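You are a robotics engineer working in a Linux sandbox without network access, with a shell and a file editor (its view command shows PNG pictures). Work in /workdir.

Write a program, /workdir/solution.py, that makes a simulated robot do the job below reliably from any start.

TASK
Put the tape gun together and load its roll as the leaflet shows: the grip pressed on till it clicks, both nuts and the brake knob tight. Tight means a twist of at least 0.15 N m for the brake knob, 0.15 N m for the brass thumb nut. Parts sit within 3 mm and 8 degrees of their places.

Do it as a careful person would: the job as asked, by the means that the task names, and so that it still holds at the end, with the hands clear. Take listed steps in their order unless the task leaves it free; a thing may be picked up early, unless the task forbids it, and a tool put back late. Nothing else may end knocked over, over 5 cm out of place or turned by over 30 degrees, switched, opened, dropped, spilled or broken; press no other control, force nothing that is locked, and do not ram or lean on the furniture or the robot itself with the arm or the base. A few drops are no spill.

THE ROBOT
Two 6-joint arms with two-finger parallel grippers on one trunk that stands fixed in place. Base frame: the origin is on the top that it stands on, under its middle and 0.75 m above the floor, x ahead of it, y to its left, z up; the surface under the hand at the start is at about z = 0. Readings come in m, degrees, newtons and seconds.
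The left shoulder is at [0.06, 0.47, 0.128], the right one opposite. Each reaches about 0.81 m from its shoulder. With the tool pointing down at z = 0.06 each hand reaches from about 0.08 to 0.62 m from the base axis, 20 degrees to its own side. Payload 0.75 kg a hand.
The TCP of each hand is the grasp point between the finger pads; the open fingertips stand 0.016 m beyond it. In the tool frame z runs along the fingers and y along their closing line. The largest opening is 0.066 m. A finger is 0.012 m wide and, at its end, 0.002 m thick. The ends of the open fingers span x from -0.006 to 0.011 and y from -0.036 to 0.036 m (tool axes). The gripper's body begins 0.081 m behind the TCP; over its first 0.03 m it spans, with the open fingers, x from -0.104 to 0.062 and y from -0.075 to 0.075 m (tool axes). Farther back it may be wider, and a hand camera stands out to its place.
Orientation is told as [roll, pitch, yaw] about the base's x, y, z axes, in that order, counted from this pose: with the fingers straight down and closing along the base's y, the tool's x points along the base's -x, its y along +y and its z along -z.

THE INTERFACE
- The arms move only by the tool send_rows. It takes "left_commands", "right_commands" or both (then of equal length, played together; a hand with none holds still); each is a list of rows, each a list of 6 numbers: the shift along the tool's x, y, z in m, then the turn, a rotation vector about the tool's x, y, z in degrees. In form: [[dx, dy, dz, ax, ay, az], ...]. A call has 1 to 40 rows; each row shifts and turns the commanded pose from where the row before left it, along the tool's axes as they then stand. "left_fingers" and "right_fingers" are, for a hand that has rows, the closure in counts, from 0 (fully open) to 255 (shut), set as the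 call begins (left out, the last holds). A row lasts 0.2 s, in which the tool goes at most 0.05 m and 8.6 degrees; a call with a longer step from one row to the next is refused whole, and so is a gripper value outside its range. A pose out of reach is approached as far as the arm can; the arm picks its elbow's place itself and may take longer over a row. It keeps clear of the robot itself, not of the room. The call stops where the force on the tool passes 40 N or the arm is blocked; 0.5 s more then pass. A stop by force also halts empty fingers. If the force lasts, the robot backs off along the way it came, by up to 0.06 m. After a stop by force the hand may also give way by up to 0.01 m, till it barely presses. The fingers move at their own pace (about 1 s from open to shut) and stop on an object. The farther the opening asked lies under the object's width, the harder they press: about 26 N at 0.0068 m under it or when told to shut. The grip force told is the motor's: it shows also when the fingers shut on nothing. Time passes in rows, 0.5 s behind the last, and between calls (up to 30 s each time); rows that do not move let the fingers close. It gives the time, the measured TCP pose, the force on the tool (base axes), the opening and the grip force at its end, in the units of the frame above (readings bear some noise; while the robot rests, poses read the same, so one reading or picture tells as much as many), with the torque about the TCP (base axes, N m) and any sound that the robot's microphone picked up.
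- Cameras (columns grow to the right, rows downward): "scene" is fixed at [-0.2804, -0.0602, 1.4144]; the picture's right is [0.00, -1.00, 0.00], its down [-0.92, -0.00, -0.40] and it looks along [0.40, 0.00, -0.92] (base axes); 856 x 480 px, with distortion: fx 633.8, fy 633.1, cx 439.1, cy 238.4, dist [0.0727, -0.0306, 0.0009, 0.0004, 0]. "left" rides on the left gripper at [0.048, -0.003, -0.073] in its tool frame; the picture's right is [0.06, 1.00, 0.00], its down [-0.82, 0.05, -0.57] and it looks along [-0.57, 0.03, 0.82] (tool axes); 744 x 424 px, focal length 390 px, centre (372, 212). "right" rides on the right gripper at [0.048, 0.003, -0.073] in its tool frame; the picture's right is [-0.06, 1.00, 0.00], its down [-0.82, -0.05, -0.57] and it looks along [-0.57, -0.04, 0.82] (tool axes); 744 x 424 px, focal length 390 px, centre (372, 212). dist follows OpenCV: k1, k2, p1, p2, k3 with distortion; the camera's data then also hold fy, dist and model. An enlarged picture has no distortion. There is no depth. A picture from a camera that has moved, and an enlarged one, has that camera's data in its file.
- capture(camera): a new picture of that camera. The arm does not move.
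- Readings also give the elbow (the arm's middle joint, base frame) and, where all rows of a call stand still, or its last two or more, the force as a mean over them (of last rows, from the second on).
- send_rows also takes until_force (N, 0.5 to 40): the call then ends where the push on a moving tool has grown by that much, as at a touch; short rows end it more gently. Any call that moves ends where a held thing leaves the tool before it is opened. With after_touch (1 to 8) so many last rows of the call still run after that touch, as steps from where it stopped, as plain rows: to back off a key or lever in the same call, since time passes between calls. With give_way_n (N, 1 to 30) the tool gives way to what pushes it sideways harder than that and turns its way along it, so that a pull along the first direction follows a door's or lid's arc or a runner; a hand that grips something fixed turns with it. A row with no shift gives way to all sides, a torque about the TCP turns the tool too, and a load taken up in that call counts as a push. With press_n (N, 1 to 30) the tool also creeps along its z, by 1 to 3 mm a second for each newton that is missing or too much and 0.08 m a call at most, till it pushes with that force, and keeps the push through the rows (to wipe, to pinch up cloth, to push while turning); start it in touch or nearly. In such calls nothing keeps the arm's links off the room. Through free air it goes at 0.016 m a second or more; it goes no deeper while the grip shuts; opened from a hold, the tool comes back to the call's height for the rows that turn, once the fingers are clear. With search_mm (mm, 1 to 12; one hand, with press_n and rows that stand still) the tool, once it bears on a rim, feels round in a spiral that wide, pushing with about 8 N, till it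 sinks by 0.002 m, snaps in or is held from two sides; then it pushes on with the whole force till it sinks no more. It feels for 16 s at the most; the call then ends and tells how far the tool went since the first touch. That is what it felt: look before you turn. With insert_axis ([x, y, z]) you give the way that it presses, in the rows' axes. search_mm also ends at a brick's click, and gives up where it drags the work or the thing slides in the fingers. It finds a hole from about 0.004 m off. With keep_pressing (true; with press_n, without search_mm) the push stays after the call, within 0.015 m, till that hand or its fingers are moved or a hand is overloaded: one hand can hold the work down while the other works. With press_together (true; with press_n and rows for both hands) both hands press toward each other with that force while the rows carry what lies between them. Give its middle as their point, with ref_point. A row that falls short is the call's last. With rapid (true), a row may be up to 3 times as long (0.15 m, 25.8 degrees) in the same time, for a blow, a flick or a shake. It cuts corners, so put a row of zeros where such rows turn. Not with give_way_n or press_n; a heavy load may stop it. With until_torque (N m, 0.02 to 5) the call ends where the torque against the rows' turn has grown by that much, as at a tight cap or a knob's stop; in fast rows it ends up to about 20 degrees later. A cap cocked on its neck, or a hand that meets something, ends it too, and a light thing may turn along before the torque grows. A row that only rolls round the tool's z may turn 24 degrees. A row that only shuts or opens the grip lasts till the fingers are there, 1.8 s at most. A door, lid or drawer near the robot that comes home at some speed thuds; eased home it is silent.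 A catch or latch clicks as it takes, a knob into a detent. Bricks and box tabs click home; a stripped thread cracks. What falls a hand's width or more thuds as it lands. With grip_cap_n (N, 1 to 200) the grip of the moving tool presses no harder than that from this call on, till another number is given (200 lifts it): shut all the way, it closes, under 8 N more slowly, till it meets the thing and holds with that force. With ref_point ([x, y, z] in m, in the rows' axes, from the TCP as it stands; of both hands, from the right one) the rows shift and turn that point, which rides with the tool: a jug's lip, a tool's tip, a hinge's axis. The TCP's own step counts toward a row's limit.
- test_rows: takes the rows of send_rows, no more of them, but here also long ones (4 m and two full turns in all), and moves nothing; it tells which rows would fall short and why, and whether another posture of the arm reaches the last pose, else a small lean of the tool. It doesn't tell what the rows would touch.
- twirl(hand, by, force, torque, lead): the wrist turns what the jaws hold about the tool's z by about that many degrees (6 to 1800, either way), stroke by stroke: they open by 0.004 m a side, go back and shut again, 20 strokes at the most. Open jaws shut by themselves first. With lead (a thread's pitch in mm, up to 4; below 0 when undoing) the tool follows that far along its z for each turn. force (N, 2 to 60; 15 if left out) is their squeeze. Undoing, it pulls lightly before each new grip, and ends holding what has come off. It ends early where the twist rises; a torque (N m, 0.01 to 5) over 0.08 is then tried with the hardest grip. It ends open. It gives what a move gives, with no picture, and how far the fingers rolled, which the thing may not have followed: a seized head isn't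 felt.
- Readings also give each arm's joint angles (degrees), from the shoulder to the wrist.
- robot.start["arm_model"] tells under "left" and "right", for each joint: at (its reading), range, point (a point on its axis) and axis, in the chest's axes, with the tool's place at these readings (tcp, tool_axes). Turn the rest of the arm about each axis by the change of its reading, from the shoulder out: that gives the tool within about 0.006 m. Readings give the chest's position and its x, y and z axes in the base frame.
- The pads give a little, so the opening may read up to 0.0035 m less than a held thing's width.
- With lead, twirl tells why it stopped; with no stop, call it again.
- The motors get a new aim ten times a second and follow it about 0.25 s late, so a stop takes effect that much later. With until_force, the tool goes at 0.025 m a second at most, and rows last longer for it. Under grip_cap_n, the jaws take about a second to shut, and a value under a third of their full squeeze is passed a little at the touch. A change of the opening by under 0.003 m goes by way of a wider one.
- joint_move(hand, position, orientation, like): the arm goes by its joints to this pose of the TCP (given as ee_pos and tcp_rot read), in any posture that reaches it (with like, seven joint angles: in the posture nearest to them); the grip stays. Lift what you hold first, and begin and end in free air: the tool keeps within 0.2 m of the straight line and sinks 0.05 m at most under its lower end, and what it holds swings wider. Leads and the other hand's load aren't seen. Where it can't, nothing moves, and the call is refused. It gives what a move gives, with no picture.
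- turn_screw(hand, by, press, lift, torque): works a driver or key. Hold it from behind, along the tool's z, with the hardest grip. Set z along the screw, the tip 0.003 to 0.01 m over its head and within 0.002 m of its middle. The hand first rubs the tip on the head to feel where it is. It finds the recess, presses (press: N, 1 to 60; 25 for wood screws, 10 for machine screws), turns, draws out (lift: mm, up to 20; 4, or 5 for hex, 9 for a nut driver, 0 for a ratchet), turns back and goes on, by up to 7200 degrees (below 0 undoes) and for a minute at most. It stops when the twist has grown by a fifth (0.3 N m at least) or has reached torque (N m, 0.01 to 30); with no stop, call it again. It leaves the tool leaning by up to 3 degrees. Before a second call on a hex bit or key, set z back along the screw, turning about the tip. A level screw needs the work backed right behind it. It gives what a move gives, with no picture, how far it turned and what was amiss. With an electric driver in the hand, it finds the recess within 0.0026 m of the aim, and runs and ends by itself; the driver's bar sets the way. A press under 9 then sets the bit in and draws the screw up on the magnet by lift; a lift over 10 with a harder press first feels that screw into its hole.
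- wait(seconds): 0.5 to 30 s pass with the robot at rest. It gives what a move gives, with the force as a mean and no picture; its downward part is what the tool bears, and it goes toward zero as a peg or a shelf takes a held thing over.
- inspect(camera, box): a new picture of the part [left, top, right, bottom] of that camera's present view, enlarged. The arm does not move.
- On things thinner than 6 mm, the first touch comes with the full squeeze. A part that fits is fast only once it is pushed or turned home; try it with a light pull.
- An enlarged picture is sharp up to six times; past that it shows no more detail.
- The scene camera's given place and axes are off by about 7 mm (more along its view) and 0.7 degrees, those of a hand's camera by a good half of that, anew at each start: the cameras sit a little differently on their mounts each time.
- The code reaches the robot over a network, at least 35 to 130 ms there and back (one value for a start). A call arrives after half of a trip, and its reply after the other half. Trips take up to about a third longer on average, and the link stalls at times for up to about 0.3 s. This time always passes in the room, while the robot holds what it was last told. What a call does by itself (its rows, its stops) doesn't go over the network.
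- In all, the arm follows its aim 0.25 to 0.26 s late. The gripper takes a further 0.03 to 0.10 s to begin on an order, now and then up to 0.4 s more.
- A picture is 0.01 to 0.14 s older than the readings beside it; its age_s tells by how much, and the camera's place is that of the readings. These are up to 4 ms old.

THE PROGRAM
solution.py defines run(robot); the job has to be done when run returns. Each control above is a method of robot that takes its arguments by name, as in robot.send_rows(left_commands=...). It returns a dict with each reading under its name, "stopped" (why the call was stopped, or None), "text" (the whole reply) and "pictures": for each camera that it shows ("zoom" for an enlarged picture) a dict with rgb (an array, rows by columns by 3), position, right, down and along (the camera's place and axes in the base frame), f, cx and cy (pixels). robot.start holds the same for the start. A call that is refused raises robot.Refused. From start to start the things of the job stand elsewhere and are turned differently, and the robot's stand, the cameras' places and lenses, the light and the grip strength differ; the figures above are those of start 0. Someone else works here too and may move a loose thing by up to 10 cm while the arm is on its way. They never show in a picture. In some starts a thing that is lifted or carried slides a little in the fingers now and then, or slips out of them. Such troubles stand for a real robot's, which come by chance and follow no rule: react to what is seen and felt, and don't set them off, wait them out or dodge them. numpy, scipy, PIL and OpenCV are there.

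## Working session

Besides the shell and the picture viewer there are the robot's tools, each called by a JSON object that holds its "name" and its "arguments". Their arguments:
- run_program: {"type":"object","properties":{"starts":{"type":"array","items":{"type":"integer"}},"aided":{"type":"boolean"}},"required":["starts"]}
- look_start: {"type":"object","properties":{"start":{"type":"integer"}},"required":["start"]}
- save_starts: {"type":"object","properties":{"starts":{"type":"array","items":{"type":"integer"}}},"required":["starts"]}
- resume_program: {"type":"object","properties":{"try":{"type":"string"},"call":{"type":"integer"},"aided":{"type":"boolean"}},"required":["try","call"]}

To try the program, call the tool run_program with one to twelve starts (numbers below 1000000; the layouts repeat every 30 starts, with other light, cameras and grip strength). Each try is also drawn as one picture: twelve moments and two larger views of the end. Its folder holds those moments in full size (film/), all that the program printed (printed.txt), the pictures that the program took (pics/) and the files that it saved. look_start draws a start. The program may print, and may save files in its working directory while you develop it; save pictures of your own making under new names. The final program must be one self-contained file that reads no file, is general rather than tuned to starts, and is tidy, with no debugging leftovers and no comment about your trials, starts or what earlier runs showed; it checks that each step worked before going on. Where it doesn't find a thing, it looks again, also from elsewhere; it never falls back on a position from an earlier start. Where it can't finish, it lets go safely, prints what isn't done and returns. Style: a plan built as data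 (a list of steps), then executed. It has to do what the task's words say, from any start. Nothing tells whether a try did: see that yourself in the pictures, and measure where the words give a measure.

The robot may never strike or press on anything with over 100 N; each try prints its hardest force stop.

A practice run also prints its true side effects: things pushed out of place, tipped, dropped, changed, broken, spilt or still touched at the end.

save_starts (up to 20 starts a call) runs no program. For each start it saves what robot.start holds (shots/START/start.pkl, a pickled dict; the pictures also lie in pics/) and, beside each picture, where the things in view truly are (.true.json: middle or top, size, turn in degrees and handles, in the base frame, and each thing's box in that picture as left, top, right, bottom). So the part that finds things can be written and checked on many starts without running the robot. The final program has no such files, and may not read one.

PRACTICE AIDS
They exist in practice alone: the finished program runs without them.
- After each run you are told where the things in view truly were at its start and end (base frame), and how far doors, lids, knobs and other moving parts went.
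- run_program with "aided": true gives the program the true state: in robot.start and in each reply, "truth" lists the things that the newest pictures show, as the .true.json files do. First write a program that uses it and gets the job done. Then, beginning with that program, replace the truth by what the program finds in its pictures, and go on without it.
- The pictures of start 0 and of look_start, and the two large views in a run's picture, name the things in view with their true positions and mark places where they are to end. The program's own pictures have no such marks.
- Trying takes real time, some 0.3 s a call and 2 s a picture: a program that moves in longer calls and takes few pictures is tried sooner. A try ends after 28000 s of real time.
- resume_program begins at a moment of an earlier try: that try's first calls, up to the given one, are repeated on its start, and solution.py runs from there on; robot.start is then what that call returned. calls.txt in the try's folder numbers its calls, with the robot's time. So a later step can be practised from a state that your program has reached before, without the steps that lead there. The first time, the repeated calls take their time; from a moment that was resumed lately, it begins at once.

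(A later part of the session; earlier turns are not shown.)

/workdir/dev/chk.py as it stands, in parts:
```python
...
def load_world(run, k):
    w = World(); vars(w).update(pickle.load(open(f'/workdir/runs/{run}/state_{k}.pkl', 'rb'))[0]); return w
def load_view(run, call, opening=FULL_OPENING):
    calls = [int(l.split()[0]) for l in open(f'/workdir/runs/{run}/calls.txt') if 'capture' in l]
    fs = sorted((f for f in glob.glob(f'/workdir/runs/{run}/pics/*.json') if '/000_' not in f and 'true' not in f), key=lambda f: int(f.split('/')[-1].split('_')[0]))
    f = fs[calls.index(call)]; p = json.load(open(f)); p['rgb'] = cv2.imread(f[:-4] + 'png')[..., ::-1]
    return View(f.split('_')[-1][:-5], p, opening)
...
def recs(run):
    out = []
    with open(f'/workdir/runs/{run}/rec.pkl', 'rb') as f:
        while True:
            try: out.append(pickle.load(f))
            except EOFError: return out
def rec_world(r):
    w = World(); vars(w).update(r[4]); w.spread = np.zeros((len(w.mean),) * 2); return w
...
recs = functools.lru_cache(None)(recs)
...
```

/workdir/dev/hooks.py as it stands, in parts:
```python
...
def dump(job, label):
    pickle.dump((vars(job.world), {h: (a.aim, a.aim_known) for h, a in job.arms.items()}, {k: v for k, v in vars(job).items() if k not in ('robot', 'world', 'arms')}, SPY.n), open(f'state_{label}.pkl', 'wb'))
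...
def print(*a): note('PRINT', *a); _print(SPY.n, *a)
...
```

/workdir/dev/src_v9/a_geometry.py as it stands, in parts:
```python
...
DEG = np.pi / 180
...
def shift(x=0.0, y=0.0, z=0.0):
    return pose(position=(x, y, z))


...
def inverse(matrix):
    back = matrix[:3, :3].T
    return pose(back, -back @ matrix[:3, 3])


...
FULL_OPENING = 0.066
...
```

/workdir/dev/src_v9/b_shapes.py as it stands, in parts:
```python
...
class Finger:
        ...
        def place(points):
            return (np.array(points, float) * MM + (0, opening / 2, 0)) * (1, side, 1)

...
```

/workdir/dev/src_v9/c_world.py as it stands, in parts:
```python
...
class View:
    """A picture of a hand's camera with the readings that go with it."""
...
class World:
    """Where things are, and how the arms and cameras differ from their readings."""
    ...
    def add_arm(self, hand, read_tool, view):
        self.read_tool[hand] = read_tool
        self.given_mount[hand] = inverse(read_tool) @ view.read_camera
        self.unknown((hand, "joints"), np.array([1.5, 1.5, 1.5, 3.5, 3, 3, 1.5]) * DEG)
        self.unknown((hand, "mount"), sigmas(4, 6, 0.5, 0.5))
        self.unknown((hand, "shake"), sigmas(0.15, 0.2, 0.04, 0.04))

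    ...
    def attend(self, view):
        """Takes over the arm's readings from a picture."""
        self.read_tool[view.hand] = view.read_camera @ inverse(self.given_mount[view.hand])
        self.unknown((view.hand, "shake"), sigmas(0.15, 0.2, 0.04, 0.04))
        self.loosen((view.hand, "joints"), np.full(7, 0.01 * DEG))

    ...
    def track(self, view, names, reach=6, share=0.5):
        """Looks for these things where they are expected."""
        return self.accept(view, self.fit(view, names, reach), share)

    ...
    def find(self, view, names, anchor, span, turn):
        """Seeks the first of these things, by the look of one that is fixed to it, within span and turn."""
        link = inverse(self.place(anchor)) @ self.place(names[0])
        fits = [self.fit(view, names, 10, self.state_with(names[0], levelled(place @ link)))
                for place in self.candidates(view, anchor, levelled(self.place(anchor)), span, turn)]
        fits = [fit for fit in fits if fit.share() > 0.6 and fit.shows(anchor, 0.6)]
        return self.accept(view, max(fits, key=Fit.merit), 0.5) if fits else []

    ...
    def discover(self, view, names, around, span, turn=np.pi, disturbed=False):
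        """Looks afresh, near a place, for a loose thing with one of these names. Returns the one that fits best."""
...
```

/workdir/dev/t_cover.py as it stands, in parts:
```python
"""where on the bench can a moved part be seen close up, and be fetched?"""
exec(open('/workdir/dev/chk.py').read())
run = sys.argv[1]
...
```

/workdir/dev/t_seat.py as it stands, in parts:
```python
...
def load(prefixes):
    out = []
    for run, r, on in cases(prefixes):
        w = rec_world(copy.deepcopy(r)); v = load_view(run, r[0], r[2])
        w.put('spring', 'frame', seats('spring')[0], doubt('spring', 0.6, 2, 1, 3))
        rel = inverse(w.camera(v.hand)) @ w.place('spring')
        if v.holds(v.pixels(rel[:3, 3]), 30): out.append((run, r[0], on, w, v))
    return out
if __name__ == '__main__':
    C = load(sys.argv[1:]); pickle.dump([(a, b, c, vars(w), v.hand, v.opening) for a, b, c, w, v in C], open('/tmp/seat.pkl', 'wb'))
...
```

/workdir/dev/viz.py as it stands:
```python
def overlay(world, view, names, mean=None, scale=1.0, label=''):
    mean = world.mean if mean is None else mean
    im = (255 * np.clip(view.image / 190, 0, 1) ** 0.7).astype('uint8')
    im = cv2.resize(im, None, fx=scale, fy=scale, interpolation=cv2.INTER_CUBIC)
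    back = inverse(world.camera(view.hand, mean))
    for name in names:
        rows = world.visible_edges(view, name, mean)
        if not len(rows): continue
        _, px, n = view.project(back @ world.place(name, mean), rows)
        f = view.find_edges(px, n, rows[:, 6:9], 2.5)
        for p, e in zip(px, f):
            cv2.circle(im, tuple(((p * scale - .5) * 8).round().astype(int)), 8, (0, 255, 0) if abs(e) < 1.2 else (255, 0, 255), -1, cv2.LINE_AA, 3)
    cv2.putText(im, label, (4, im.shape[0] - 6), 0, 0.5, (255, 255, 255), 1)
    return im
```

View /workdir/runs/037_start112/film.png

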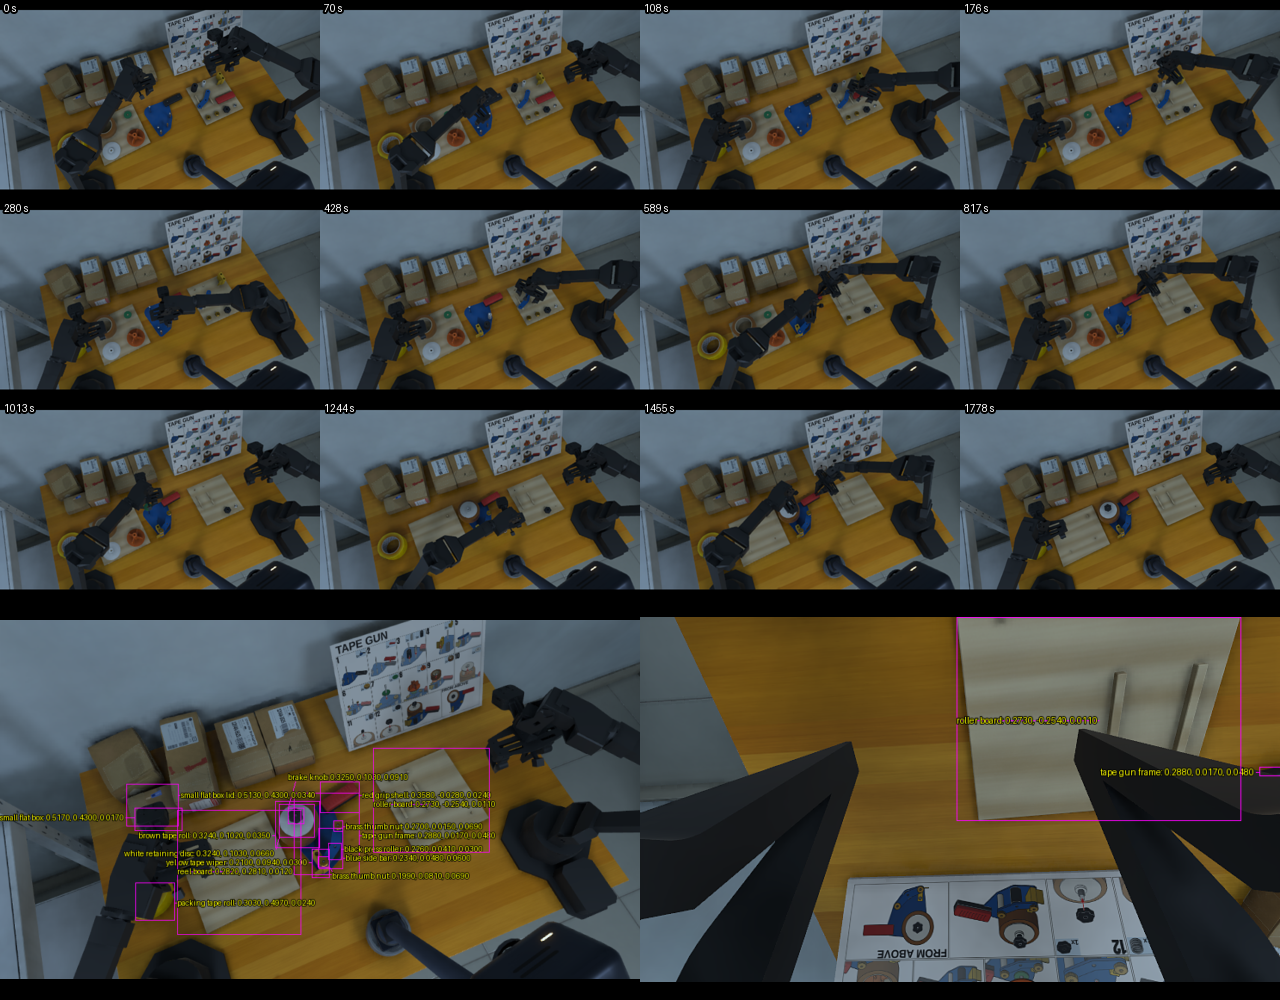

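```bash
cd /workdir; grep capture runs/037_start116/calls.txt | awk '{printf "%s:%s ", $1,$2}' | tr ' ' '\n' | tail -90 | tr '\n' ' '; python3 - <<'E'
import cv2, numpy as np
ids="559_left 565_left 577_left 593_left 595_left 597_left 599_left 601_left 603_left 606_left 609_left 613_left 633_left 639_left 641_left 647_left".split()
ims=[]
for i in ids:
    im=cv2.imread(f'/workdir/runs/037_start116/pics/{i}.png'); im=(255*np.clip(im/170,0,1)**0.7).astype('uint8')
    im=cv2.resize(im,None,fx=.52,fy=.52,interpolation=cv2.INTER_AREA); cv2.putText(im,i,(3,212),0,.5,(255,255,255),1); ims.append(im)
cv2.imwrite('/tmp/s.png',np.vstack([np.hstack(ims[i:i+4]) for i in range(0,16,4)]))
E
```

```text
446:680.5 477:725.5 482:734.8 484:736.2 489:740.8 494:747.2 508:768.8 510:770.2 515:774.9 527:796.6 539:816.4 542:823.3 544:826.4 546:832.4 548:835.4 550:848.2 552:852.1 555:858.1 557:864.7 561:876.7 571:892.6 574:899.4 576:913.0 578:917.0 580:921.9 582:928.4 584:933.4 586:937.7 588:939.4 594:945.2 611:974.6 614:981.0 616:994.5 618:998.5 621:1005.0 623:1011.8 625:1016.5 635:1030.2 638:1037.0 640:1051.5 642:1055.4 644:1060.6 646:1067.2 648:1072.0 650:1077.3 652:1078.8 658:1084.7 675:1115.3 678:1122.0 680:1136.2 682:1140.3 684:1145.5 686:1152.2 688:1155.9 690:1157.5 696:1163.3 712:1189.6 715:1196.4 717:1210.1 719:1214.0 721:1219.0 723:1225.5 725:1230.1 727:1233.6 729:1245.4 731:1249.0 733:1253.7 735:1260.1 737:1264.3 739:1267.4 741:1280.1 743:1283.9 746:1290.4 748:1297.7 758:1315.8 761:1322.5 763:1335.0 765:1348.7 767:1352.5 769:1357.7 771:1364.3 773:1368.8 776:1373.5 778:1386.5 780:1399.6 782:1403.2 785:1409.3 787:1412.4 789:1414.0 795:1419.8 
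```

View /tmp/s.png

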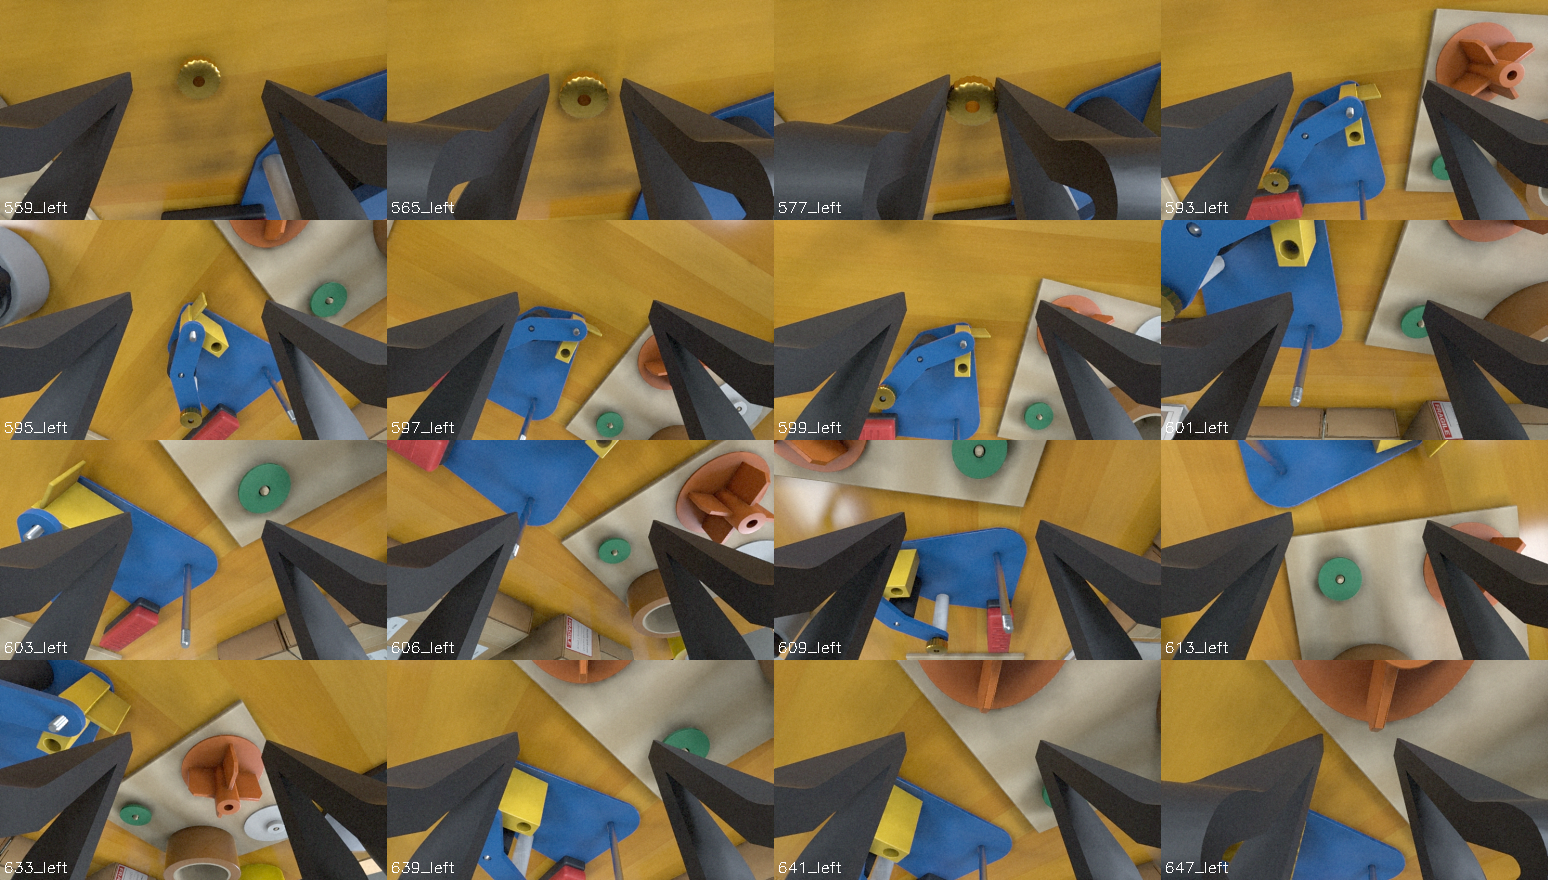

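```bash
cd /workdir; cat dev/src/c_world.py
```

```text
# ------------------------------------------------------------------ sight

BENCH_END = 0.48       # beyond this stand the leaflet, with its drawings of the parts, and boxes
BOARD_TOP = 0.008      # the parts are laid out on grey boards; the bench is yellow
TILTS = [motion([0, 0, 0, x, y, 0]) for x, y in [(0, 0), *circle(12 * DEG, corners=6)]]


class View:
    """A picture of a hand's camera with the readings that go with it."""

    def __init__(self, hand, picture, opening):
        self.hand, self.opening = hand, opening
        self.image = picture["rgb"].astype(np.float32)
        self.image *= 80 / max(np.percentile(self.image[::4, ::4].mean(2), 75), 10)
        self.focus, self.centre = picture["f"], np.array([picture["cx"], picture["cy"]])
        u, _, v = np.linalg.svd(np.c_[picture["right"], picture["down"], picture["along"]])
        self.read_camera = pose(u @ v, picture["position"])
        self.fingers = [Finger(side, opening) for side in (-1, 1)]
        self.slopes = {}

    def pixels(self, points):
        return points[..., :2] / np.maximum(points[..., 2:], 1e-3) * self.focus + self.centre

    def holds(self, pixels, border=4):
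        height, width = self.image.shape[:2]
        u, v = pixels[..., 0], pixels[..., 1]
        return (u > border) & (u < width - border) & (v > border) & (v < height - border)

    def project(self, relative, rows):
        """Edge samples in the camera's axes, their pixels and their outward normals in the picture."""
        points = moved(relative, rows[:, :3])
        pixels = self.pixels(points)
        along = self.pixels(points + 0.1 * MM * rows[:, 3:6] @ relative[:3, :3].T) - pixels
        along /= np.linalg.norm(along, axis=1, keepdims=True) + 1e-12
        return points, pixels, np.c_[-along[:, 1], along[:, 0]]

    def colours(self, pixels, image=None):
        return cv2.remap(self.image if image is None else image, (pixels - 0.5).astype(np.float32), None,
                         cv2.INTER_LINEAR, borderMode=cv2.BORDER_REPLICATE)

    def painted(self, back, paint, spots):
        """At which of these spots a shape with this paint may stand."""
        ring = np.c_[circle(paint.radius, corners=6), np.full(6, paint.z)] * MM
        pixels = self.pixels(moved(back, spots[:, None] + ring))
        matching = [(paint.matches(self.colours(some)) & self.holds(some)).sum(1) >= 3
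                    for some in np.array_split(pixels, len(pixels) // 20000 + 1) if len(some)]
        return np.concatenate(matching + [np.zeros(0, bool)])

    def support(self, relative, rows, shifts, blur):
        """How well the edges agree with the picture at each of these shifts in the camera's axes."""
        if blur not in self.slopes:
            soft = cv2.GaussianBlur(self.image, None, blur)
            self.slopes[blur] = [cv2.Sobel(soft, cv2.CV_32F, 1 - k, k) * blur / 3 for k in (0, 1)]
        points, _, normals = self.project(relative, rows)
        pixels = self.pixels(points.astype(np.float32) + shifts[:, None].astype(np.float32))
        sideways, downward = (self.colours(pixels, slope) for slope in self.slopes[blur])
        inward = -sideways * normals[:, :1] - downward * normals[:, 1:]
        along = np.square(sideways * normals[:, 1:] - downward * normals[:, :1]).sum(2)
        tinted, across = (inward * rows[:, 6:9]).sum(2), np.square(inward).sum(2)
        signed = np.where(rows[:, 6:9].any(1), np.clip(tinted * np.abs(tinted) * 2, -across, across), across)
        evidence = (signed - along) / (across + along + 30) * self.holds(pixels)
        return evidence @ rows[:, 9] / (rows[:, 9].sum() + 5)

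    def find_edges(self, pixels, normals, tints, reach):
        """How far along each normal the likeliest edge lies; nan where there is none."""
        if not len(pixels):
            return np.zeros(0)
        coils = (tints == STEEL).all(1, keepdims=True)
        reach = max(reach, 5) if coils.any() else reach
        steps = np.arange(-reach - 2, reach + 2.01, 0.5)
        profile = 0
        for aside in (-1.2, 0, 1.2):
            grid = pixels[:, None] + aside * normals[:, None, ::-1] * (-1, 1) + steps[:, None] * normals[:, None]
            profile = profile + self.colours(grid) / 3
        change = (profile[:, :-4] + profile[:, 1:-3] - profile[:, 3:-1] - profile[:, 4:]) / 3
        strength = np.where(tints.any(1)[:, None] & ~coils, np.einsum("nsc,nc->ns", change, tints),
                            np.linalg.norm(change, axis=2))
        before, here, after, steps = strength[:, :-2], strength[:, 1:-1], strength[:, 2:], steps[3:-3]
        peaks = (here >= before) & (here > after) & (here > np.where(coils, 6.5, 3))
        nearness = np.exp(-0.5 * (steps / (0.8 * reach)) ** 2)
        score = peaks * np.where(coils, np.exp(steps), np.sqrt(np.abs(here)) * nearness)
        best = np.arange(len(pixels)), score.argmax(1)
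        finer = 0.25 * (before - after)[best] / np.minimum((before - 2 * here + after)[best], -1e-6)
        return np.where(score[best] > 0, steps[best[1]] + finer, np.nan)


@dataclass
class Fit:
    """The filter's state after a picture, and for each thing how many edges are in sight and how many agree."""
    mean: np.ndarray
    spread: np.ndarray
    visible: dict
    agreeing: dict

    def shows(self, name, share, least=15):
        return self.agreeing[name] >= max(share * self.visible[name], least)

    def share(self):
        return sum(self.agreeing.values()) / max(sum(self.visible.values()), 1)

    def merit(self):
        return self.share() * sum(self.agreeing.values())


def sigmas(across, up, tilt, turn):
    """Standard deviations of a pose, from mm and degrees."""
    return np.array([across * MM, across * MM, up * MM, tilt * DEG, tilt * DEG, turn * DEG])


def resting(name):
    """How little is known of a thing that has just been spotted. The frame lies on the bench; the
    spring is too small to tell its distance by, so it is taken to stand on what lies round it."""
    if name == "frame":
        return sigmas(30, 0.05, 0.03, 5)
    return sigmas(8, 0.8 if part_of(name) == "spring" else 6, 0.5, 8 if shape_of(name).period else 0.01)


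class World:
    """Where things are, and how the arms and cameras differ from their readings."""

    def __init__(self):
        self.mean, self.spread = np.zeros(0), np.zeros((0, 0))
        self.slots, self.things, self.read_tool, self.given_mount = {}, {}, {}, {}

    def unknown(self, name, deviations):
        """Starts these entries of the state afresh."""
        if name not in self.slots:
            self.slots[name] = np.arange(len(deviations)) + len(self.mean)
            self.mean = np.pad(self.mean, (0, len(deviations)))
            self.spread = np.pad(self.spread, (0, len(deviations)))
        slot = self.slots[name]
        self.mean[slot] = self.spread[slot, :] = self.spread[:, slot] = 0
        self.loosen(name, deviations)

    def loosen(self, name, deviations):
        self.spread[self.slots[name], self.slots[name]] += np.square(deviations)

    def add_arm(self, hand, read_tool, view):
        self.read_tool[hand] = read_tool
        self.given_mount[hand] = inverse(read_tool) @ view.read_camera
        self.unknown((hand, "joints"), np.array([1.5, 1.5, 1.5, 3.5, 3, 3, 1.5]) * DEG)
        self.unknown((hand, "mount"), sigmas(4, 6, 0.5, 0.5))
        self.unknown((hand, "shake"), sigmas(0.15, 0.2, 0.04, 0.04))

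    def put(self, name, parent, base, deviations):
        """A thing is now at 'base' in its parent: a hand, another thing or, with None, the room."""
        self.things[name] = parent, base
        self.unknown(name, deviations)

    def parent(self, name):
        return self.things[name][0]

    def joint_errors(self, hand, q, mean):
        errors = mean[self.slots[hand, "joints"]]
        return errors[:6] + np.array([0, errors[6] * np.sin(q[1]), 0, 0, 0, 0])

    def tool(self, hand, mean=None):
        mean = self.mean if mean is None else mean
        q = joints_for(hand, self.read_tool[hand])
        true = forward(hand, q + self.joint_errors(hand, q, mean))
        return true @ inverse(forward(hand, q)) @ self.read_tool[hand] @ motion(mean[self.slots[hand, "shake"]])

    def reading_for(self, hand, tool):
        """What the readings say when the tool truly has this pose."""
        q = joints_for(hand, tool)
        return forward(hand, q - self.joint_errors(hand, q, self.mean))

    def mount(self, hand, mean):
        return self.given_mount[hand] @ motion(mean[self.slots[hand, "mount"]])

    def camera(self, hand, mean=None):
        mean = self.mean if mean is None else mean
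        return self.tool(hand, mean) @ self.mount(hand, mean)

    def local(self, name, mean=None):
        return self.things[name][1] @ motion((self.mean if mean is None else mean)[self.slots[name]])

    def place(self, name, mean=None):
        if name is None:
            return np.eye(4)
        if name in HANDS:
            return self.tool(name, mean)
        return self.place(self.parent(name), mean) @ self.local(name, mean)

    def attend(self, view):
        """Takes over the arm's readings from a picture."""
        self.read_tool[view.hand] = view.read_camera @ inverse(self.given_mount[view.hand])
        self.unknown((view.hand, "shake"), sigmas(0.15, 0.2, 0.04, 0.04))
        self.loosen((view.hand, "joints"), np.full(7, 0.01 * DEG))

    def behind_fingers(self, view, points, mean):
        """Which points, in the camera's axes, the fingers hide."""
        mount = self.mount(view.hand, mean)
        solids = [planes for finger in view.fingers for planes in (finger.planes, finger.root)]
        return blocked(solids, mount[:3, 3], moved(mount, points), 0.8 * MM, 0.8 * MM)

    def visible_edges(self, view, name, mean):
        camera = self.camera(view.hand, mean)
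        relative = inverse(camera) @ self.place(name, mean)
        if name in HANDS:
            rows = np.vstack([finger.rows for finger in view.fingers])
            return rows[view.holds(view.project(relative, rows)[1])]
        rows = shape_of(name).edges(inverse(relative)[:3, 3])
        points = moved(relative, rows[:, :3])
        seen = view.holds(view.pixels(points)) & ~self.behind_fingers(view, points, mean)
        for other in self.things:
            back = inverse(self.place(other, mean)) @ camera
            wider, higher = (-0.5 * MM, -0.3 * MM) if other == name else (1.0 * MM, -0.4 * MM)
            seen[seen] = ~blocked(shape_of(other).solids, back[:3, 3], moved(back, points[seen]), wider, higher)
        return rows[seen]

    def sensitivities(self, hand, names, mean):
        """How each thing moves before the camera (shift, turn) with each entry of the state."""
        def relatives(state):
            back = inverse(self.camera(hand, state))
            return [back @ self.place(name, state) for name in names]

        blocks = {(hand, "joints"), (hand, "mount"), (hand, "shake")}
        for name in names:
            while name in self.things:
                blocks.add(name)
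                name = self.parent(name)
        undo = [inverse(matrix) for matrix in relatives(mean)]
        result = np.zeros((len(names), 6, len(mean)))
        for entry in np.concatenate([self.slots[block] for block in blocks]):
            state = mean.copy()
            state[entry] += 1e-5
            for k, matrix in enumerate(relatives(state)):
                step = matrix @ undo[k]
                result[k, :, entry] = np.r_[step[:3, 3], step[2, 1], step[0, 2], step[1, 0]] / 1e-5
        return result

    def fit(self, view, names, reach=6, start=None):
        """Moves the state till the outlines of these things (a hand's name: its fingers) lie on the edges."""
        root = np.linalg.cholesky(self.spread + 1e-14 * np.eye(len(self.mean)))
        mean = self.mean.copy() if start is None else start.copy()
        for reach in [*np.geomspace(reach, 2.5, round(2 * np.log(reach))), 2.5]:
            targets, slopes = [], self.sensitivities(view.hand, names, mean) @ root
            back = inverse(self.camera(view.hand, mean))
            for name in names:
                rows = self.visible_edges(view, name, mean)
                _, pixels, normals = view.project(back @ self.place(name, mean), rows)
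                found = view.find_edges(pixels, normals, rows[:, 6:9], max(reach, 3.5 * rows[:, 10].any()))
                targets.append((rows, normals, (pixels * normals).sum(1) + found))
            for _ in range(3):
                white = np.linalg.solve(root, mean - self.mean)
                matrix, pull, misses = np.eye(len(mean)), white.copy(), []
                back = inverse(self.camera(view.hand, mean))
                for name, slope, (rows, normals, goal) in zip(names, slopes, targets):
                    points = moved(back @ self.place(name, mean), rows[:, :3])
                    miss = np.nan_to_num((view.pixels(points) * normals).sum(1) - goal, nan=1e3)
                    slack = rows[:, 10] * view.focus / points[:, 2]
                    misses.append(np.abs(miss) - slack)
                    push = np.c_[normals, -(normals * points[:, :2]).sum(1) / points[:, 2]] * view.focus / points[:, 2:]
                    push = np.c_[push, np.cross(points, push)]
                    weight = rows[:, 9] * np.isfinite(goal) / (1 + (miss / np.hypot(max(0.7, reach / 4), slack)) ** 2)
                    matrix += slope.T @ (push.T @ (push * weight[:, None])) @ slope
                    pull += slope.T @ (push.T @ (weight * miss))
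                mean = mean - root @ np.linalg.solve(matrix, pull)
        visible = {name: rows[:, 9].sum() for name, (rows, _, _) in zip(names, targets)}
        agreeing = {name: rows[miss < 1.2, 9].sum() for name, miss, (rows, _, _) in zip(names, misses, targets)}
        return Fit(mean, root @ np.linalg.solve(matrix, root.T), visible, agreeing)

    def accept(self, view, fit, share):
        """Takes in a fit, without those things that disagree with it. Returns the names of all that show."""
        while True:
            shown = [name for name in fit.visible if fit.shows(name, share)]
            kept = [name for name in fit.visible if name in shown or fit.shows(name, 0.8, 5)]
            if not shown:
                return shown
            if len(kept) == len(fit.visible):
                self.mean, self.spread = fit.mean, fit.spread
                return shown
            fit = self.fit(view, kept, 3, fit.mean)

    def track(self, view, names, reach=6, share=0.5):
        """Looks for these things where they are expected."""
        return self.accept(view, self.fit(view, names, reach), share)

    def follow(self, view, names, slide):
        """Tracks these things; if they agree badly, the first may have slid by about these deviations."""
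        fit = self.fit(view, names, 8)
        if fit.share() < 0.8 and sum(fit.visible.values()) >= 15:
            self.loosen(names[0], slide)
            steps = np.eye(len(self.mean))[self.slots[names[0]]] * slide[:, None]
            starts = [self.mean] + [self.mean + sign * step for step in steps if step.any() for sign in (1, -1, -2)]
            other = max((self.fit(view, names, 10, start) for start in starts), key=Fit.merit)
            fit = other if other.merit() > 1.2 * fit.merit() and other.share() > 0.7 else fit
        return self.accept(view, fit, 0.5) if fit.share() > 0.55 else []

    def find(self, view, names, anchor, span, turn):
        """Seeks the first of these things, by the look of one that is fixed to it, within span and turn."""
        link = inverse(self.place(anchor)) @ self.place(names[0])
        fits = [self.fit(view, names, 10, self.state_with(names[0], levelled(place @ link)))
                for place in self.candidates(view, anchor, levelled(self.place(anchor)), span, turn)]
        fits = [fit for fit in fits if fit.share() > 0.6 and fit.shows(anchor, 0.6)]
        return self.accept(view, max(fits, key=Fit.merit), 0.5) if fits else []

    def supposing(self, view, names, name, place, propped=False):
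        """The fit of a loose thing that lies about there under one of its names, and the world that results."""
        trial = copy.deepcopy(self)
        trial.things = {other: entry for other, entry in trial.things.items() if other not in names}
        base = at_height(place, self.ground(view, place)) if part_of(name) == "spring" else place
        trial.put(name, None, base, resting(name) + propped * sigmas(0, 4, 8, 0))
        fit = trial.fit(view, [name], 12 if propped else 8, trial.state_with(name, place))
        trial.mean, trial.spread = fit.mean, fit.spread
        return fit, trial

    def discover(self, view, names, around, span, turn=np.pi, disturbed=False):
        """Looks afresh, near a place, for a loose thing with one of these names. Returns the one that fits best."""
        best = 0, None, self
        for name in names:
            known = [around] if name in self.things and span < 0.05 else []
            places = self.candidates(view, name, levelled(around), span, turn) + known
            guesses = [(place, False) for place in places]
            if disturbed and name in BROAD:
                guesses += [(place @ tilt, True) for place in known or places[:2] for tilt in TILTS]
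            for place, propped in guesses:
                if not (propped and best[0] > 0.86):
                    fit, trial = self.supposing(view, names, name, place, propped)
                    worth = fit.share() - 0.06 * propped
                    if fit.shows(name, 0.7, 26) and worth > best[0] + 0.02 and not trial.taken(view, name):
                        best = worth, name, trial
        vars(self).update(vars(best[2]))
        return best[1]

    def ground(self, view, place):
        """The height of what a small thing stands on, told by the colour round it."""
        points = moved(inverse(self.camera(view.hand)) @ place, np.c_[circle(12 * MM, corners=24), np.zeros(24)])
        red, _, blue = np.median(view.colours(view.pixels(points)[None])[0], axis=0)
        return 0.0 if blue < 0.5 * red else BOARD_TOP

    def taken(self, view, name):
        """Whether a part would reach into the frame, or its top is seen just where that of another is known to be."""
        points = moved(inverse(self.place("frame")) @ self.place(name), shape_of(name).points)
        depths = [-(points @ planes[:, :3].T + planes[:, 3]).max(1) for planes in shape_of("frame").solids]
        if (np.max(depths, axis=0) > 2 * MM).mean() > 0.1:
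            return True
        back = inverse(self.camera(view.hand))
        tops = {other: (back @ self.place(other) @ shift(z=shape_of(other).height))[:3, 3] for other in self.things}
        ray = tops.pop(name)
        return any(np.linalg.norm(np.cross(ray, top)) < 8 * MM * np.linalg.norm(ray)
                   for other, top in tops.items() if other != "frame")

    def coiled(self, view):
        """Whether the spring shows on the axle. It has no outline against the disc, but its top coil glitters."""
        back = inverse(self.camera(view.hand)) @ self.place("frame")
        ring = np.vstack([np.c_[circle(radius), np.full(48, SPRING_SEAT + 11)] for radius in (5, 5.7, 6.4)]) * MM
        ring = moved(back, ring[~blocked(shape_of("frame").solids, inverse(back)[:3, 3], ring, 1 * MM, 2 * MM)])
        pixels = view.pixels(ring)
        pixels = pixels[view.holds(pixels) & ~self.behind_fingers(view, ring, self.mean)]
        grey = view.colours(pixels[None])[0].mean(1) if len(pixels) > 40 else np.ones(1)
        return grey.std() > 0.29 * grey.mean()

    def state_with(self, name, place):
        """The state in which this thing has that place in the room."""
        parent, base = self.things[name]
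        change = inverse(self.place(parent) @ base) @ place
        state = self.mean.copy()
        state[self.slots[name]] = np.r_[change[:3, 3], rotation_vector(change)]
        return state

    def candidates(self, view, name, around, span, turn, most=4):
        """The places that best match the picture, within span and turn of an upright place."""
        shape = shape_of(name)
        grain = np.clip(shape.radius / 12, 1 * MM, 4 * MM)
        back = inverse(self.camera(view.hand))
        blur = max(0.7, round(0.7 * grain * view.focus / np.linalg.norm((back @ around)[:3, 3]), 1))
        line = np.arange(-span, span + grain / 2, grain)
        spots = around[:3, 3] + np.stack(np.meshgrid(line, line, [0]), -1).reshape(-1, 3)
        spots = spots[spots[:, 0] < BENCH_END]
        spots = spots[view.painted(back, shape.paint, spots)]
        reach = min(turn, shape.period / 2)
        turns = np.linspace(-reach, reach, 2 * int(np.ceil(reach * shape.radius / (2.2 * grain))) + 1)
        tiles = np.round((spots[:, :2] - around[:2, 3]) / 0.05) @ (1, 100)
        found = []
        for tile in np.unique(tiles):
            some = spots[tiles == tile]
            for angle in turns + heading(around):
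                guess = upright(some.mean(0), angle)
                rows = shape.edges(inverse(back @ guess)[:3, 3])
                rows = rows[::len(rows) // 90 + 1]
                rows = rows[~blocked(shape.solids, inverse(back @ guess)[:3, 3], rows[:, :3], -0.5 * MM, -0.3 * MM)]
                scores = view.support(back @ guess, rows, (some - guess[:3, 3]) @ back[:3, :3].T, blur)
                found.append((scores.max(), upright(some[scores.argmax()], angle)))
        best = []
        for score, place in sorted(found, key=lambda entry: -entry[0]):
            if score > 0.12 and all(np.linalg.norm((place - other)[:2]) > 0.4 or distance(place, other) > 3 * grain
                                    for other in best) and len(best) < most:
                best.append(place)
        return best
```

```bash
cd /workdir; ls dev; sed -n 40,80p dev/chk.py; cat dev/core.py; ls runs | sed 's/_start.*//' | uniq -c | tr '\n' ' '; echo; ls runs/*/rec.pkl | sed 's/runs\///; s/\/rec.pkl//' | tr '\n' ' '; nproc; cat dev/build.py
```

```text
build.py
chk.py
core.py
exbase.py
final_v8.py
fitfinger.py
fitfinger2.py
fitframe.py
fitframe2.py
fitkin.py
fitshape.py
geo.py
hooks.py
lg.sh
lint.py
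ov.py
raw.py
rawc.py
sheet.py
slides.py
slides2.py
src
src_v1
src_v2
src_v3
src_v4
src_v5
src_v5b
src_v6
src_v7
src_v8
src_v9
stat.py
sub.py
t_cover.py
t_find.py
t_guise.py
t_hand.py
t_pick.py
t_replay.py
t_seat.py
t_seat2.py
t_vant.py
viz.py
x
    for run in runs:
        L = open(f'/workdir/runs/{run}/log.txt').read().split('\n')
        for a, b in zip(L, L[1:]):
            m = re.match(r'(\d+) \d+s +discover (\w+) (.*?) (True|False)', b); t = re.search(r'travel \w+ \[(.*?)\]', a)
            if m and t and kind_of(m[3]) == kind:
                g = np.array(t[1].split(), float) * MM
                if g[2] < 0.15: out.append((run, int(m[1]), m[3], shift(g[0], g[1], g[2] - above_tips(m[3]) - 0.04 - (3.5 if kind == 'nut' and run < '029' else hold_of(m[3]).tips) * MM - TIP_Z), m[4]))
    return out
RUNS = [f'020_start{s}' for s in range(30, 42)]
import glob, pickle, json, os, sys, time
for _f in sorted(glob.glob('/workdir/dev/src/*.py')) + ['/workdir/dev/viz.py']: exec(compile(open(_f).read(), _f, 'exec'))
sys.path.insert(0, '/workdir/dev')
from sheet import sheet
np.set_printoptions(precision=2, suppress=True, linewidth=200)
def read_pose(r, h): return pose(Rotation.from_euler('xyz', r[h + '_tcp_rot'], degrees=True).as_matrix(), r[h + '_ee_pos']) @ DOWN
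TRUE = {'tape gun frame': ('frame', (-77, 54)), 'red grip shell': ('grip', (0, 0)), 'white guide roller': ('guide roller', (0, 0)), 'black press roller': ('press roller', (0, 0)), 'yellow tape wiper': ('wiper', (11, 0)), 'blue side bar': ('side bar', (5, -10)), 'brass thumb nut': ('nut', (0, 0)), 'green brake washer': ('washer', (0, 0)), 'orange roll hub': ('hub', (0, 0)), 'brown tape roll': ('roll', (0, 0)), 'white retaining disc': ('disc', (0, 0)), 'brake spring': ('spring', (0, 0)), 'brake knob': ('knob', (0, 0))}
def truth_poses(truth):
    out = {}
    for t in truth:
        if t['name'] in TRUE:
            n, o = TRUE[t['name']]
            if n == 'nut': n = 'second nut' if 'first nut' in out else 'first nut'
            out[n] = upright((*t['centre'][:2], t['foot_top_z'][0]), t['yaw'] * DEG) @ shift(o[0] * MM, o[1] * MM)
    return out
      1 003       1 004       1 005       1 006       3 007       1 008       1 009       2 010       2 011       2 012       1 013       1 014       1 015       4 017       1 018       1 019      12 020       1 021       1 022      12 023       1 024      12 025       1 026       1 027      12 028       1 029       1 030      12 031      12 032      12 033      12 034      12 035       8 036      12 037 
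019_start24 020_start30 020_start31 020_start32 020_start33 020_start34 020_start35 020_start36 020_start37 020_start38 020_start39 020_start40 020_start41 021_start24 022_start24 023_start42 023_start43 023_start44 023_start45 023_start46 023_start47 023_start48 023_start49 023_start50 023_start51 023_start52 023_start53 024_start42 025_start42 025_start43 025_start44 025_start45 025_start46 025_start47 025_start48 025_start49 025_start50 025_start51 025_start52 025_start53 027_start24 028_start54 028_start55 028_start56 028_start57 028_start58 028_start59 028_start60 028_start61 028_start62 028_start63 028_start64 028_start65 029_start59 030_start54 031_start66 031_start67 031_start68 031_start69 031_start70 031_start71 031_start72 031_start73 031_start74 031_start75 031_start76 031_start77 032_start67 032_start72 032_start75 032_start78 032_start79 032_start80 032_start81 032_start82 032_start83 032_start84 032_start85 032_start86 033_start79 033_start85 033_start87 033_start88 033_start89 033_start90 033_start91 033_start92 033_start93 033_start94 033_start95 033_start96 034_start0 034_start1 034_start10 034_start11 034_start2 034_start3 034_start4 034_start5 034_start6 034_start7 034_start8 034_start9 036_start0 036_start1 036_start10 036_start3 036_start4 036_start6 036_start7 036_start9 2
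"""build.py final | build.py dev 'STEPS=range(3); RESUME=None'"""
import glob, sys
src = ''.join(open(f).read().rstrip('\n') + '\n\n\n' for f in sorted(glob.glob('/workdir/dev/src/*.py'))).rstrip('\n') + '\n'
if sys.argv[1] == 'dev':
    src += '\nSTEPS=range(21); RESUME=None; VERBOSE=False; WITHDRAW=True\n' + (sys.argv[2] if len(sys.argv) > 2 else '') + '\n' + open('/workdir/dev/viz.py').read() + open('/workdir/dev/hooks.py').read() + (open(sys.argv[3]).read() if len(sys.argv) > 3 else '')
compile(src, 'solution.py', 'exec'); open('/workdir/solution.py', 'w').write(src); print(len(src.split('\n')), 'lines')
```

```bash
cd /workdir; cat dev/hooks.py | head -80; grep -h "discover" runs/034_start*/log.txt | grep -i nut | head -20; grep -l "slipped\|left the tool" runs/0{28,31,32,33,34}*/printed.txt
```

```text
# ======== development harness
import pickle, os, time, traceback
np.set_printoptions(precision=1, suppress=True, linewidth=200)
TRUE = {'tape gun frame': ('frame', (-77, 54)), 'red grip shell': ('grip', (0, 0)), 'white guide roller': ('guide roller', (0, 0)), 'black press roller': ('press roller', (0, 0)), 'yellow tape wiper': ('wiper', (11, 0)), 'blue side bar': ('side bar', (5, -10)), 'brass thumb nut': ('nut', (0, 0)), 'green brake washer': ('washer', (0, 0)), 'orange roll hub': ('hub', (0, 0)), 'brown tape roll': ('roll', (0, 0)), 'white retaining disc': ('disc', (0, 0)), 'brake spring': ('spring', (0, 0)), 'brake knob': ('knob', (0, 0))}
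class Spy:
    def __init__(s, robot): s.r = robot; s.start = robot.start; s.Refused = robot.Refused; s.n = 0; s.t = 0; s.truth = None; s.log = open('log.txt', 'w', buffering=1); os.makedirs('ov', exist_ok=True)
    def __getattr__(s, name):
        def call(**k):
            s.n += 1; r = getattr(s.r, name)(**k); s.t = r.get('time', s.t)
            if name in ('capture', 'inspect'): s.truth = r.get('truth')
            if r.get('stopped') or 'heard' in r.get('text', '') or 'sound' in r.get('text', ''): note('  !', name, r.get('stopped'), [l for l in r['text'].split('\n') if 'heard' in l or 'sound' in l])
            return r
        return call
SPY = None
import re
def note(*a): _print(re.sub(r'(?<=\S)  +', ' ', ' '.join(map(str, [SPY.n, '%.0fs' % SPY.t, *a]))).replace('[ ', '[').replace(' ]', ']').replace("'", ''), file=SPY.log)
def truth_of(world, name):
    c = [t for t in SPY.truth or [] if t['name'] in TRUE and TRUE[t['name']][0] == kind_of(part_of(name))]
    if not c or name not in world.things: return ''
    P = world.place(name); t = min(c, key=lambda t: np.linalg.norm(np.array(t['centre'][:2]) - P[:2, 3])); o = TRUE[t['name']][1]
    T = upright((*t['centre'][:2], t['foot_top_z'][0]), t['yaw'] * DEG) @ shift(o[0] * MM, o[1] * MM)
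    return f" est-true {(P[:3, 3] - T[:3, 3]) / MM} tilt est {lean(P) / DEG:.1f} true {t.get('tilt')} yaw {t['yaw']}"
def wrap(cls, name, after):
    f = getattr(cls, name)
    def g(self, *a, **k):
        r = f(self, *a, **k); after(self, r, *a, **k); return r
    setattr(cls, name, g)
LAST = {}
def keep_fit(self, r, view, names, *a, **k): LAST.update({n: '%.2f/%d' % (r.agreeing[n] / max(r.visible[n], 1), r.agreeing[n]) for n in names}); LAST['fits'] = LAST.get('fits', 0) + 1
wrap(World, 'fit', keep_fit)
def snap(self, view, names, label):
    names = [n for n in names if n in self.things or n in HANDS]
    cv2.imwrite(f'ov/{SPY.n:04d}_{label}.jpg', overlay(self, view, names, label=f'{SPY.n} {label}')[..., ::-1], [1, 88])
def record(world, view, names):
    with open('rec.pkl', 'ab') as f: pickle.dump((SPY.n, view.hand, view.opening, list(names), {k: v for k, v in vars(world).items() if k != 'spread'}, [t for t in SPY.truth or [] if t['name'] in TRUE]), f)
_accept = World.accept
def accept(self, view, fit, share):
    names = list(fit.visible); r = _accept(self, view, fit, share); record(self, view, r)
    note('  track', view.hand, 'fits', LAST.pop('fits', 0), ', '.join('%s%s %.2f/%d' % ('' if n in r else '~', n, fit.agreeing[n] / max(fit.visible[n], 1), fit.agreeing[n]) for n in names if fit.visible[n] >= 10 or n == names[0]))
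    for n in dict.fromkeys([names[0], names[-1]]):
        if n in self.things:
            L = self.local(n); note('      ', n, 'in', self.parent(n), L[:3, 3] / MM, 'tiltxy', L[:2, 2] / DEG, 'yaw %.1f' % (heading(L) / DEG), truth_of(self, n))
    snap(self, view, names + [n for n in self.things if self.parent(n) == view.hand and n not in names], 'track')
    return r
World.accept = accept
def after_find(self, r, view, names, *a, **k):
    name = r or names[0]; rivals = [LAST.pop(n, None) for n in names]
    if r: self.fit(view, [name], 3); record(self, view, [name])
    note('  discover', view.hand, name, bool(r), LAST.get(name) if r else rivals, self.place(name)[:3, 3] / MM if r else '', truth_of(self, name) if r else ''); LAST.pop('fits', 0)
    snap(self, view, [name], 'find_' + name.replace(' ', ''))
wrap(World, 'discover', after_find)
wrap(World, 'find', lambda self, r, *a, **k: r or note('  find FAILED'))
wrap(Arm, 'roll', lambda self, r, angle, *a, **k: note('  roll %.0f of %.0f wrist %.0f twist %.2f' % (r / DEG, angle / DEG, self.wrist() / DEG, self.twist()), 'F', np.array(self.reply[self.hand + '_ft_force']), 'w', round(self.opening / MM, 1)))
wrap(Job, 'snug_up', lambda self, r, name, friction: (note('SNUG', name, 'net %.2f friction %.2f' % (r, friction)), REPORT.append('%s twist %.2f' % (name, r))))
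wrap(Job, 'lower', lambda self, r, hand, name, seat: note('LOWERED', name, 'height %.1f' % (r / MM)))
wrap(Arm, 'shake', lambda self, r, aim: VERBOSE and note('  shake'))
REPORT = []
def arm_state(self, goal):
    o, t = self.miss(goal); return f"miss {o / MM} turn {t / DEG} push {self.push() / MM:.1f} aside {(self.aim - self.read)[:2, 3] / MM} w {self.opening / MM:.1f} F {np.array(self.reply[self.hand + '_ft_force'])}"
for _n in ('settle', 'sink', 'approach'): wrap(Arm, _n, lambda self, r, goal, *a, _n=_n, **k: note('  ' + _n, arm_state(self, goal)))
_steered = Arm.steered
def steered(self, goal, *a, **k):
    if VERBOSE: note('        .', arm_state(self, goal))
    return _steered(self, goal, *a, **k)
Arm.steered = steered
wrap(Arm, 'set_fingers', lambda self, r, w: note('  fingers', round(w / MM, 1), '->', round(self.opening / MM, 1), self.reply[self.hand + '_finger_force']))
wrap(Arm, 'lift', lambda self, r, h, *a, **k: note('  lift', round(h / MM), 'z', round(self.read[2, 3] / MM, 1), 'push', round(self.push() / MM, 1)))
wrap(Arm, 'travel', lambda self, r, goal, floor, *a: note('  travel', self.hand, goal[:3, 3] / MM, 'yaw %.0f floor %.0f' % (heading(goal) / DEG, floor / MM), 'miss', self.miss(goal)[0] / MM))
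def cal(self, r, hand): note('CAL', hand, np.round(self.world.mean[self.world.slots[hand, 'joints']] / DEG, 2).tolist(), np.round(self.world.mean[self.world.slots[hand, 'mount']] / sigmas(1, 1, 1, 1), 2).tolist())
wrap(Job, 'calibrate', cal)
def dump(job, label):
    pickle.dump((vars(job.world), {h: (a.aim, a.aim_known) for h, a in job.arms.items()}, {k: v for k, v in vars(job).items() if k not in ('robot', 'world', 'arms')}, SPY.n), open(f'state_{label}.pkl', 'wb'))
def restore(robot, path):
    w, aims, rest, n = pickle.load(open(path, 'rb')); job = Job.__new__(Job); job.world = World(); vars(job.world).update(w); job.sounds = ["snap"]; job.failed_grips = []; job.disturbed = set(); vars(job).update(rest); job.arms = {}; SPY.n = n
    reply = robot.wait(seconds=0.5)
    for h in HANDS:
        a = job.arms[h] = Arm.__new__(Arm); a.robot, a.world, a.hand, a.sounds, a.arms = robot, job.world, h, job.sounds, job.arms; a.take(reply); a.aim, a.aim_known = aims[h]; a.unpressed = None
    return job
_print = print
17 46s discover right first nut True 0.99/70 [202.1 -213. 5.] est-true [2.1 5. -3.] tilt est 0.0 true 0 yaw -91.0
17 46s discover right second nut True 0.92/67 [202.7 -162.7 7.1] est-true [1.7 5.3 -0.9] tilt est 0.1 true 0 yaw -91.0
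19 51s discover right first nut True 0.99/70 [204.3 -230.4 2.7] est-true [4.3 -0.4 -5.3] tilt est 0.0 true 0 yaw -90.0
19 51s discover right second nut True 0.94/68 [204.1 -180. 3.7] est-true [4.1 -0. -4.3] tilt est 0.0 true 0 yaw -90.0
17 44s discover right first nut True 0.99/71 [176.6 -235.5 3.4] est-true [-5.4 -2.5 -4.6] tilt est 0.0 true 0 yaw -89.0
17 44s discover right second nut True 0.97/70 [175.9 -184.5 3.5] est-true [-5.1 -1.5 -4.5] tilt est 0.0 true 0 yaw -89.0
17 46s discover right first nut True 1.00/71 [193.6 -235.2 3.6] est-true [6.6 -7.2 -4.4] tilt est 0.0 true 0 yaw -88.0
17 46s discover right second nut True 0.95/69 [193.6 -184.1 2.3] est-true [8.6 -6.1 -5.7] tilt est 0.0 true 0 yaw -88.0
17 47s discover right first nut True 0.99/70 [202.8 -226.9 5.5] est-true [2.8 3.1 -2.5] tilt est 0.0 true 0 yaw -90.0
17 47s discover right second nut True 0.97/70 [203. -176.5 6.8] est-true [3. 3.5 -1.2] tilt est 0.1 true 0 yaw -90.0
17 49s discover right first nut True 1.00/71 [202.4 -227.5 3.] est-true [2.4 -3.5 -5.] tilt est 0.0 true 0 yaw -92.0
17 49s discover right second nut True 0.99/71 [204.6 -176.8 3.2] est-true [2.6 -2.8 -4.8] tilt est 0.0 true 0 yaw -92.0
274 410s discover right first nut False [0.47/34] 
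276 416s discover right first nut False [0.71/18] 
278 422s discover right first nut False [0.42/30] 
280 427s discover right first nut False [0.50/35] 
282 433s discover right first nut False [0.31/7] 
284 439s discover right first nut False [0.73/23] 
286 444s discover right first nut True 0.69/29 [210.6 -288.3 4.1] est-true [14.6 -63.3 -3.9] tilt est 0.0 true 0 yaw -93.0
386 679s discover right first nut False [0.52/22] 
runs/028_start55/printed.txt
runs/028_start57/printed.txt
runs/028_start58/printed.txt
runs/028_start59/printed.txt
runs/028_start60/printed.txt
runs/028_start61/printed.txt
runs/028_start62/printed.txt
runs/028_start64/printed.txt
runs/031_start66/printed.txt
runs/031_start70/printed.txt
runs/031_start73/printed.txt
runs/032_start80/printed.txt
runs/032_start82/printed.txt
runs/032_start83/printed.txt
runs/033_start93/printed.txt
runs/034_start0/printed.txt
runs/034_start10/printed.txt
runs/034_start8/printed.txt
```

```bash
cd /workdir; cat > /tmp/w116.py <<'E'
exec(open('/workdir/dev/chk.py').read())
def views_of(run):
    fs = sorted((f for f in glob.glob(f'/workdir/runs/{run}/pics/*.json') if '/000_' not in f and 'true' not in f), key=lambda f: int(f.split('/')[-1].split('_')[0]))
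    return fs
def vw(f, opening=FULL_OPENING):
    p = json.load(open(f)); p['rgb'] = cv2.imread(f[:-4] + 'png')[..., ::-1]
    return View(f.split('_')[-1][:-5], p, opening)
def calibrated(run):
    ref = load_world('034_start0', 3) if os.path.exists('/workdir/runs/034_start0/state_3.pkl') else rec_world(recs('034_start0')[5])
    w = World(); fs = views_of(run)
    for hand in ('right', 'left'):
        mine = [f for f in fs if hand in f.split('/')[-1]][:6]
        v = vw(mine[0]); w.add_arm(hand, v.read_camera @ inverse(ref.given_mount[hand]), v)
        fingers = False
        for f in mine:
            v = vw(f); w.attend(v)
            fingers |= bool(w.track(v, [hand], reach=6 if fingers else 30, share=0.85))
            if 'frame' in w.things: r = w.find(v, ['frame'], 'frame', 0.06, 10 * DEG)
            else: r = w.discover(v, ['frame'], shift(0.28, 0, 0), 0.18)
            print(f[-14:], fingers, r)
    return w
if __name__ == '__main__':
    w = calibrated(sys.argv[1]); pickle.dump(vars(w), open(f'/tmp/w_{sys.argv[1]}.pkl', 'wb')); print(w.place('frame'))
E
time python3 /tmp/w116.py 037_start116
```

```text
006_right.json True frame
009_right.json True ['frame']
011_right.json True ['frame']
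014_right.json True ['frame']
016_right.json True ['frame']
019_right.json True ['frame']
/025_left.json True ['frame']
/028_left.json True ['frame']
/030_left.json True ['frame']
/033_left.json True ['frame']
/035_left.json True ['frame']
/038_left.json True ['frame']
[[ 0.08  1.   -0.    0.31]
 [-1.    0.08 -0.    0.09]
 [-0.    0.    1.   -0.  ]
 [ 0.    0.    0.    1.  ]]
real	0m15.222s
user	0m15.280s
sys	0m0.076s
```

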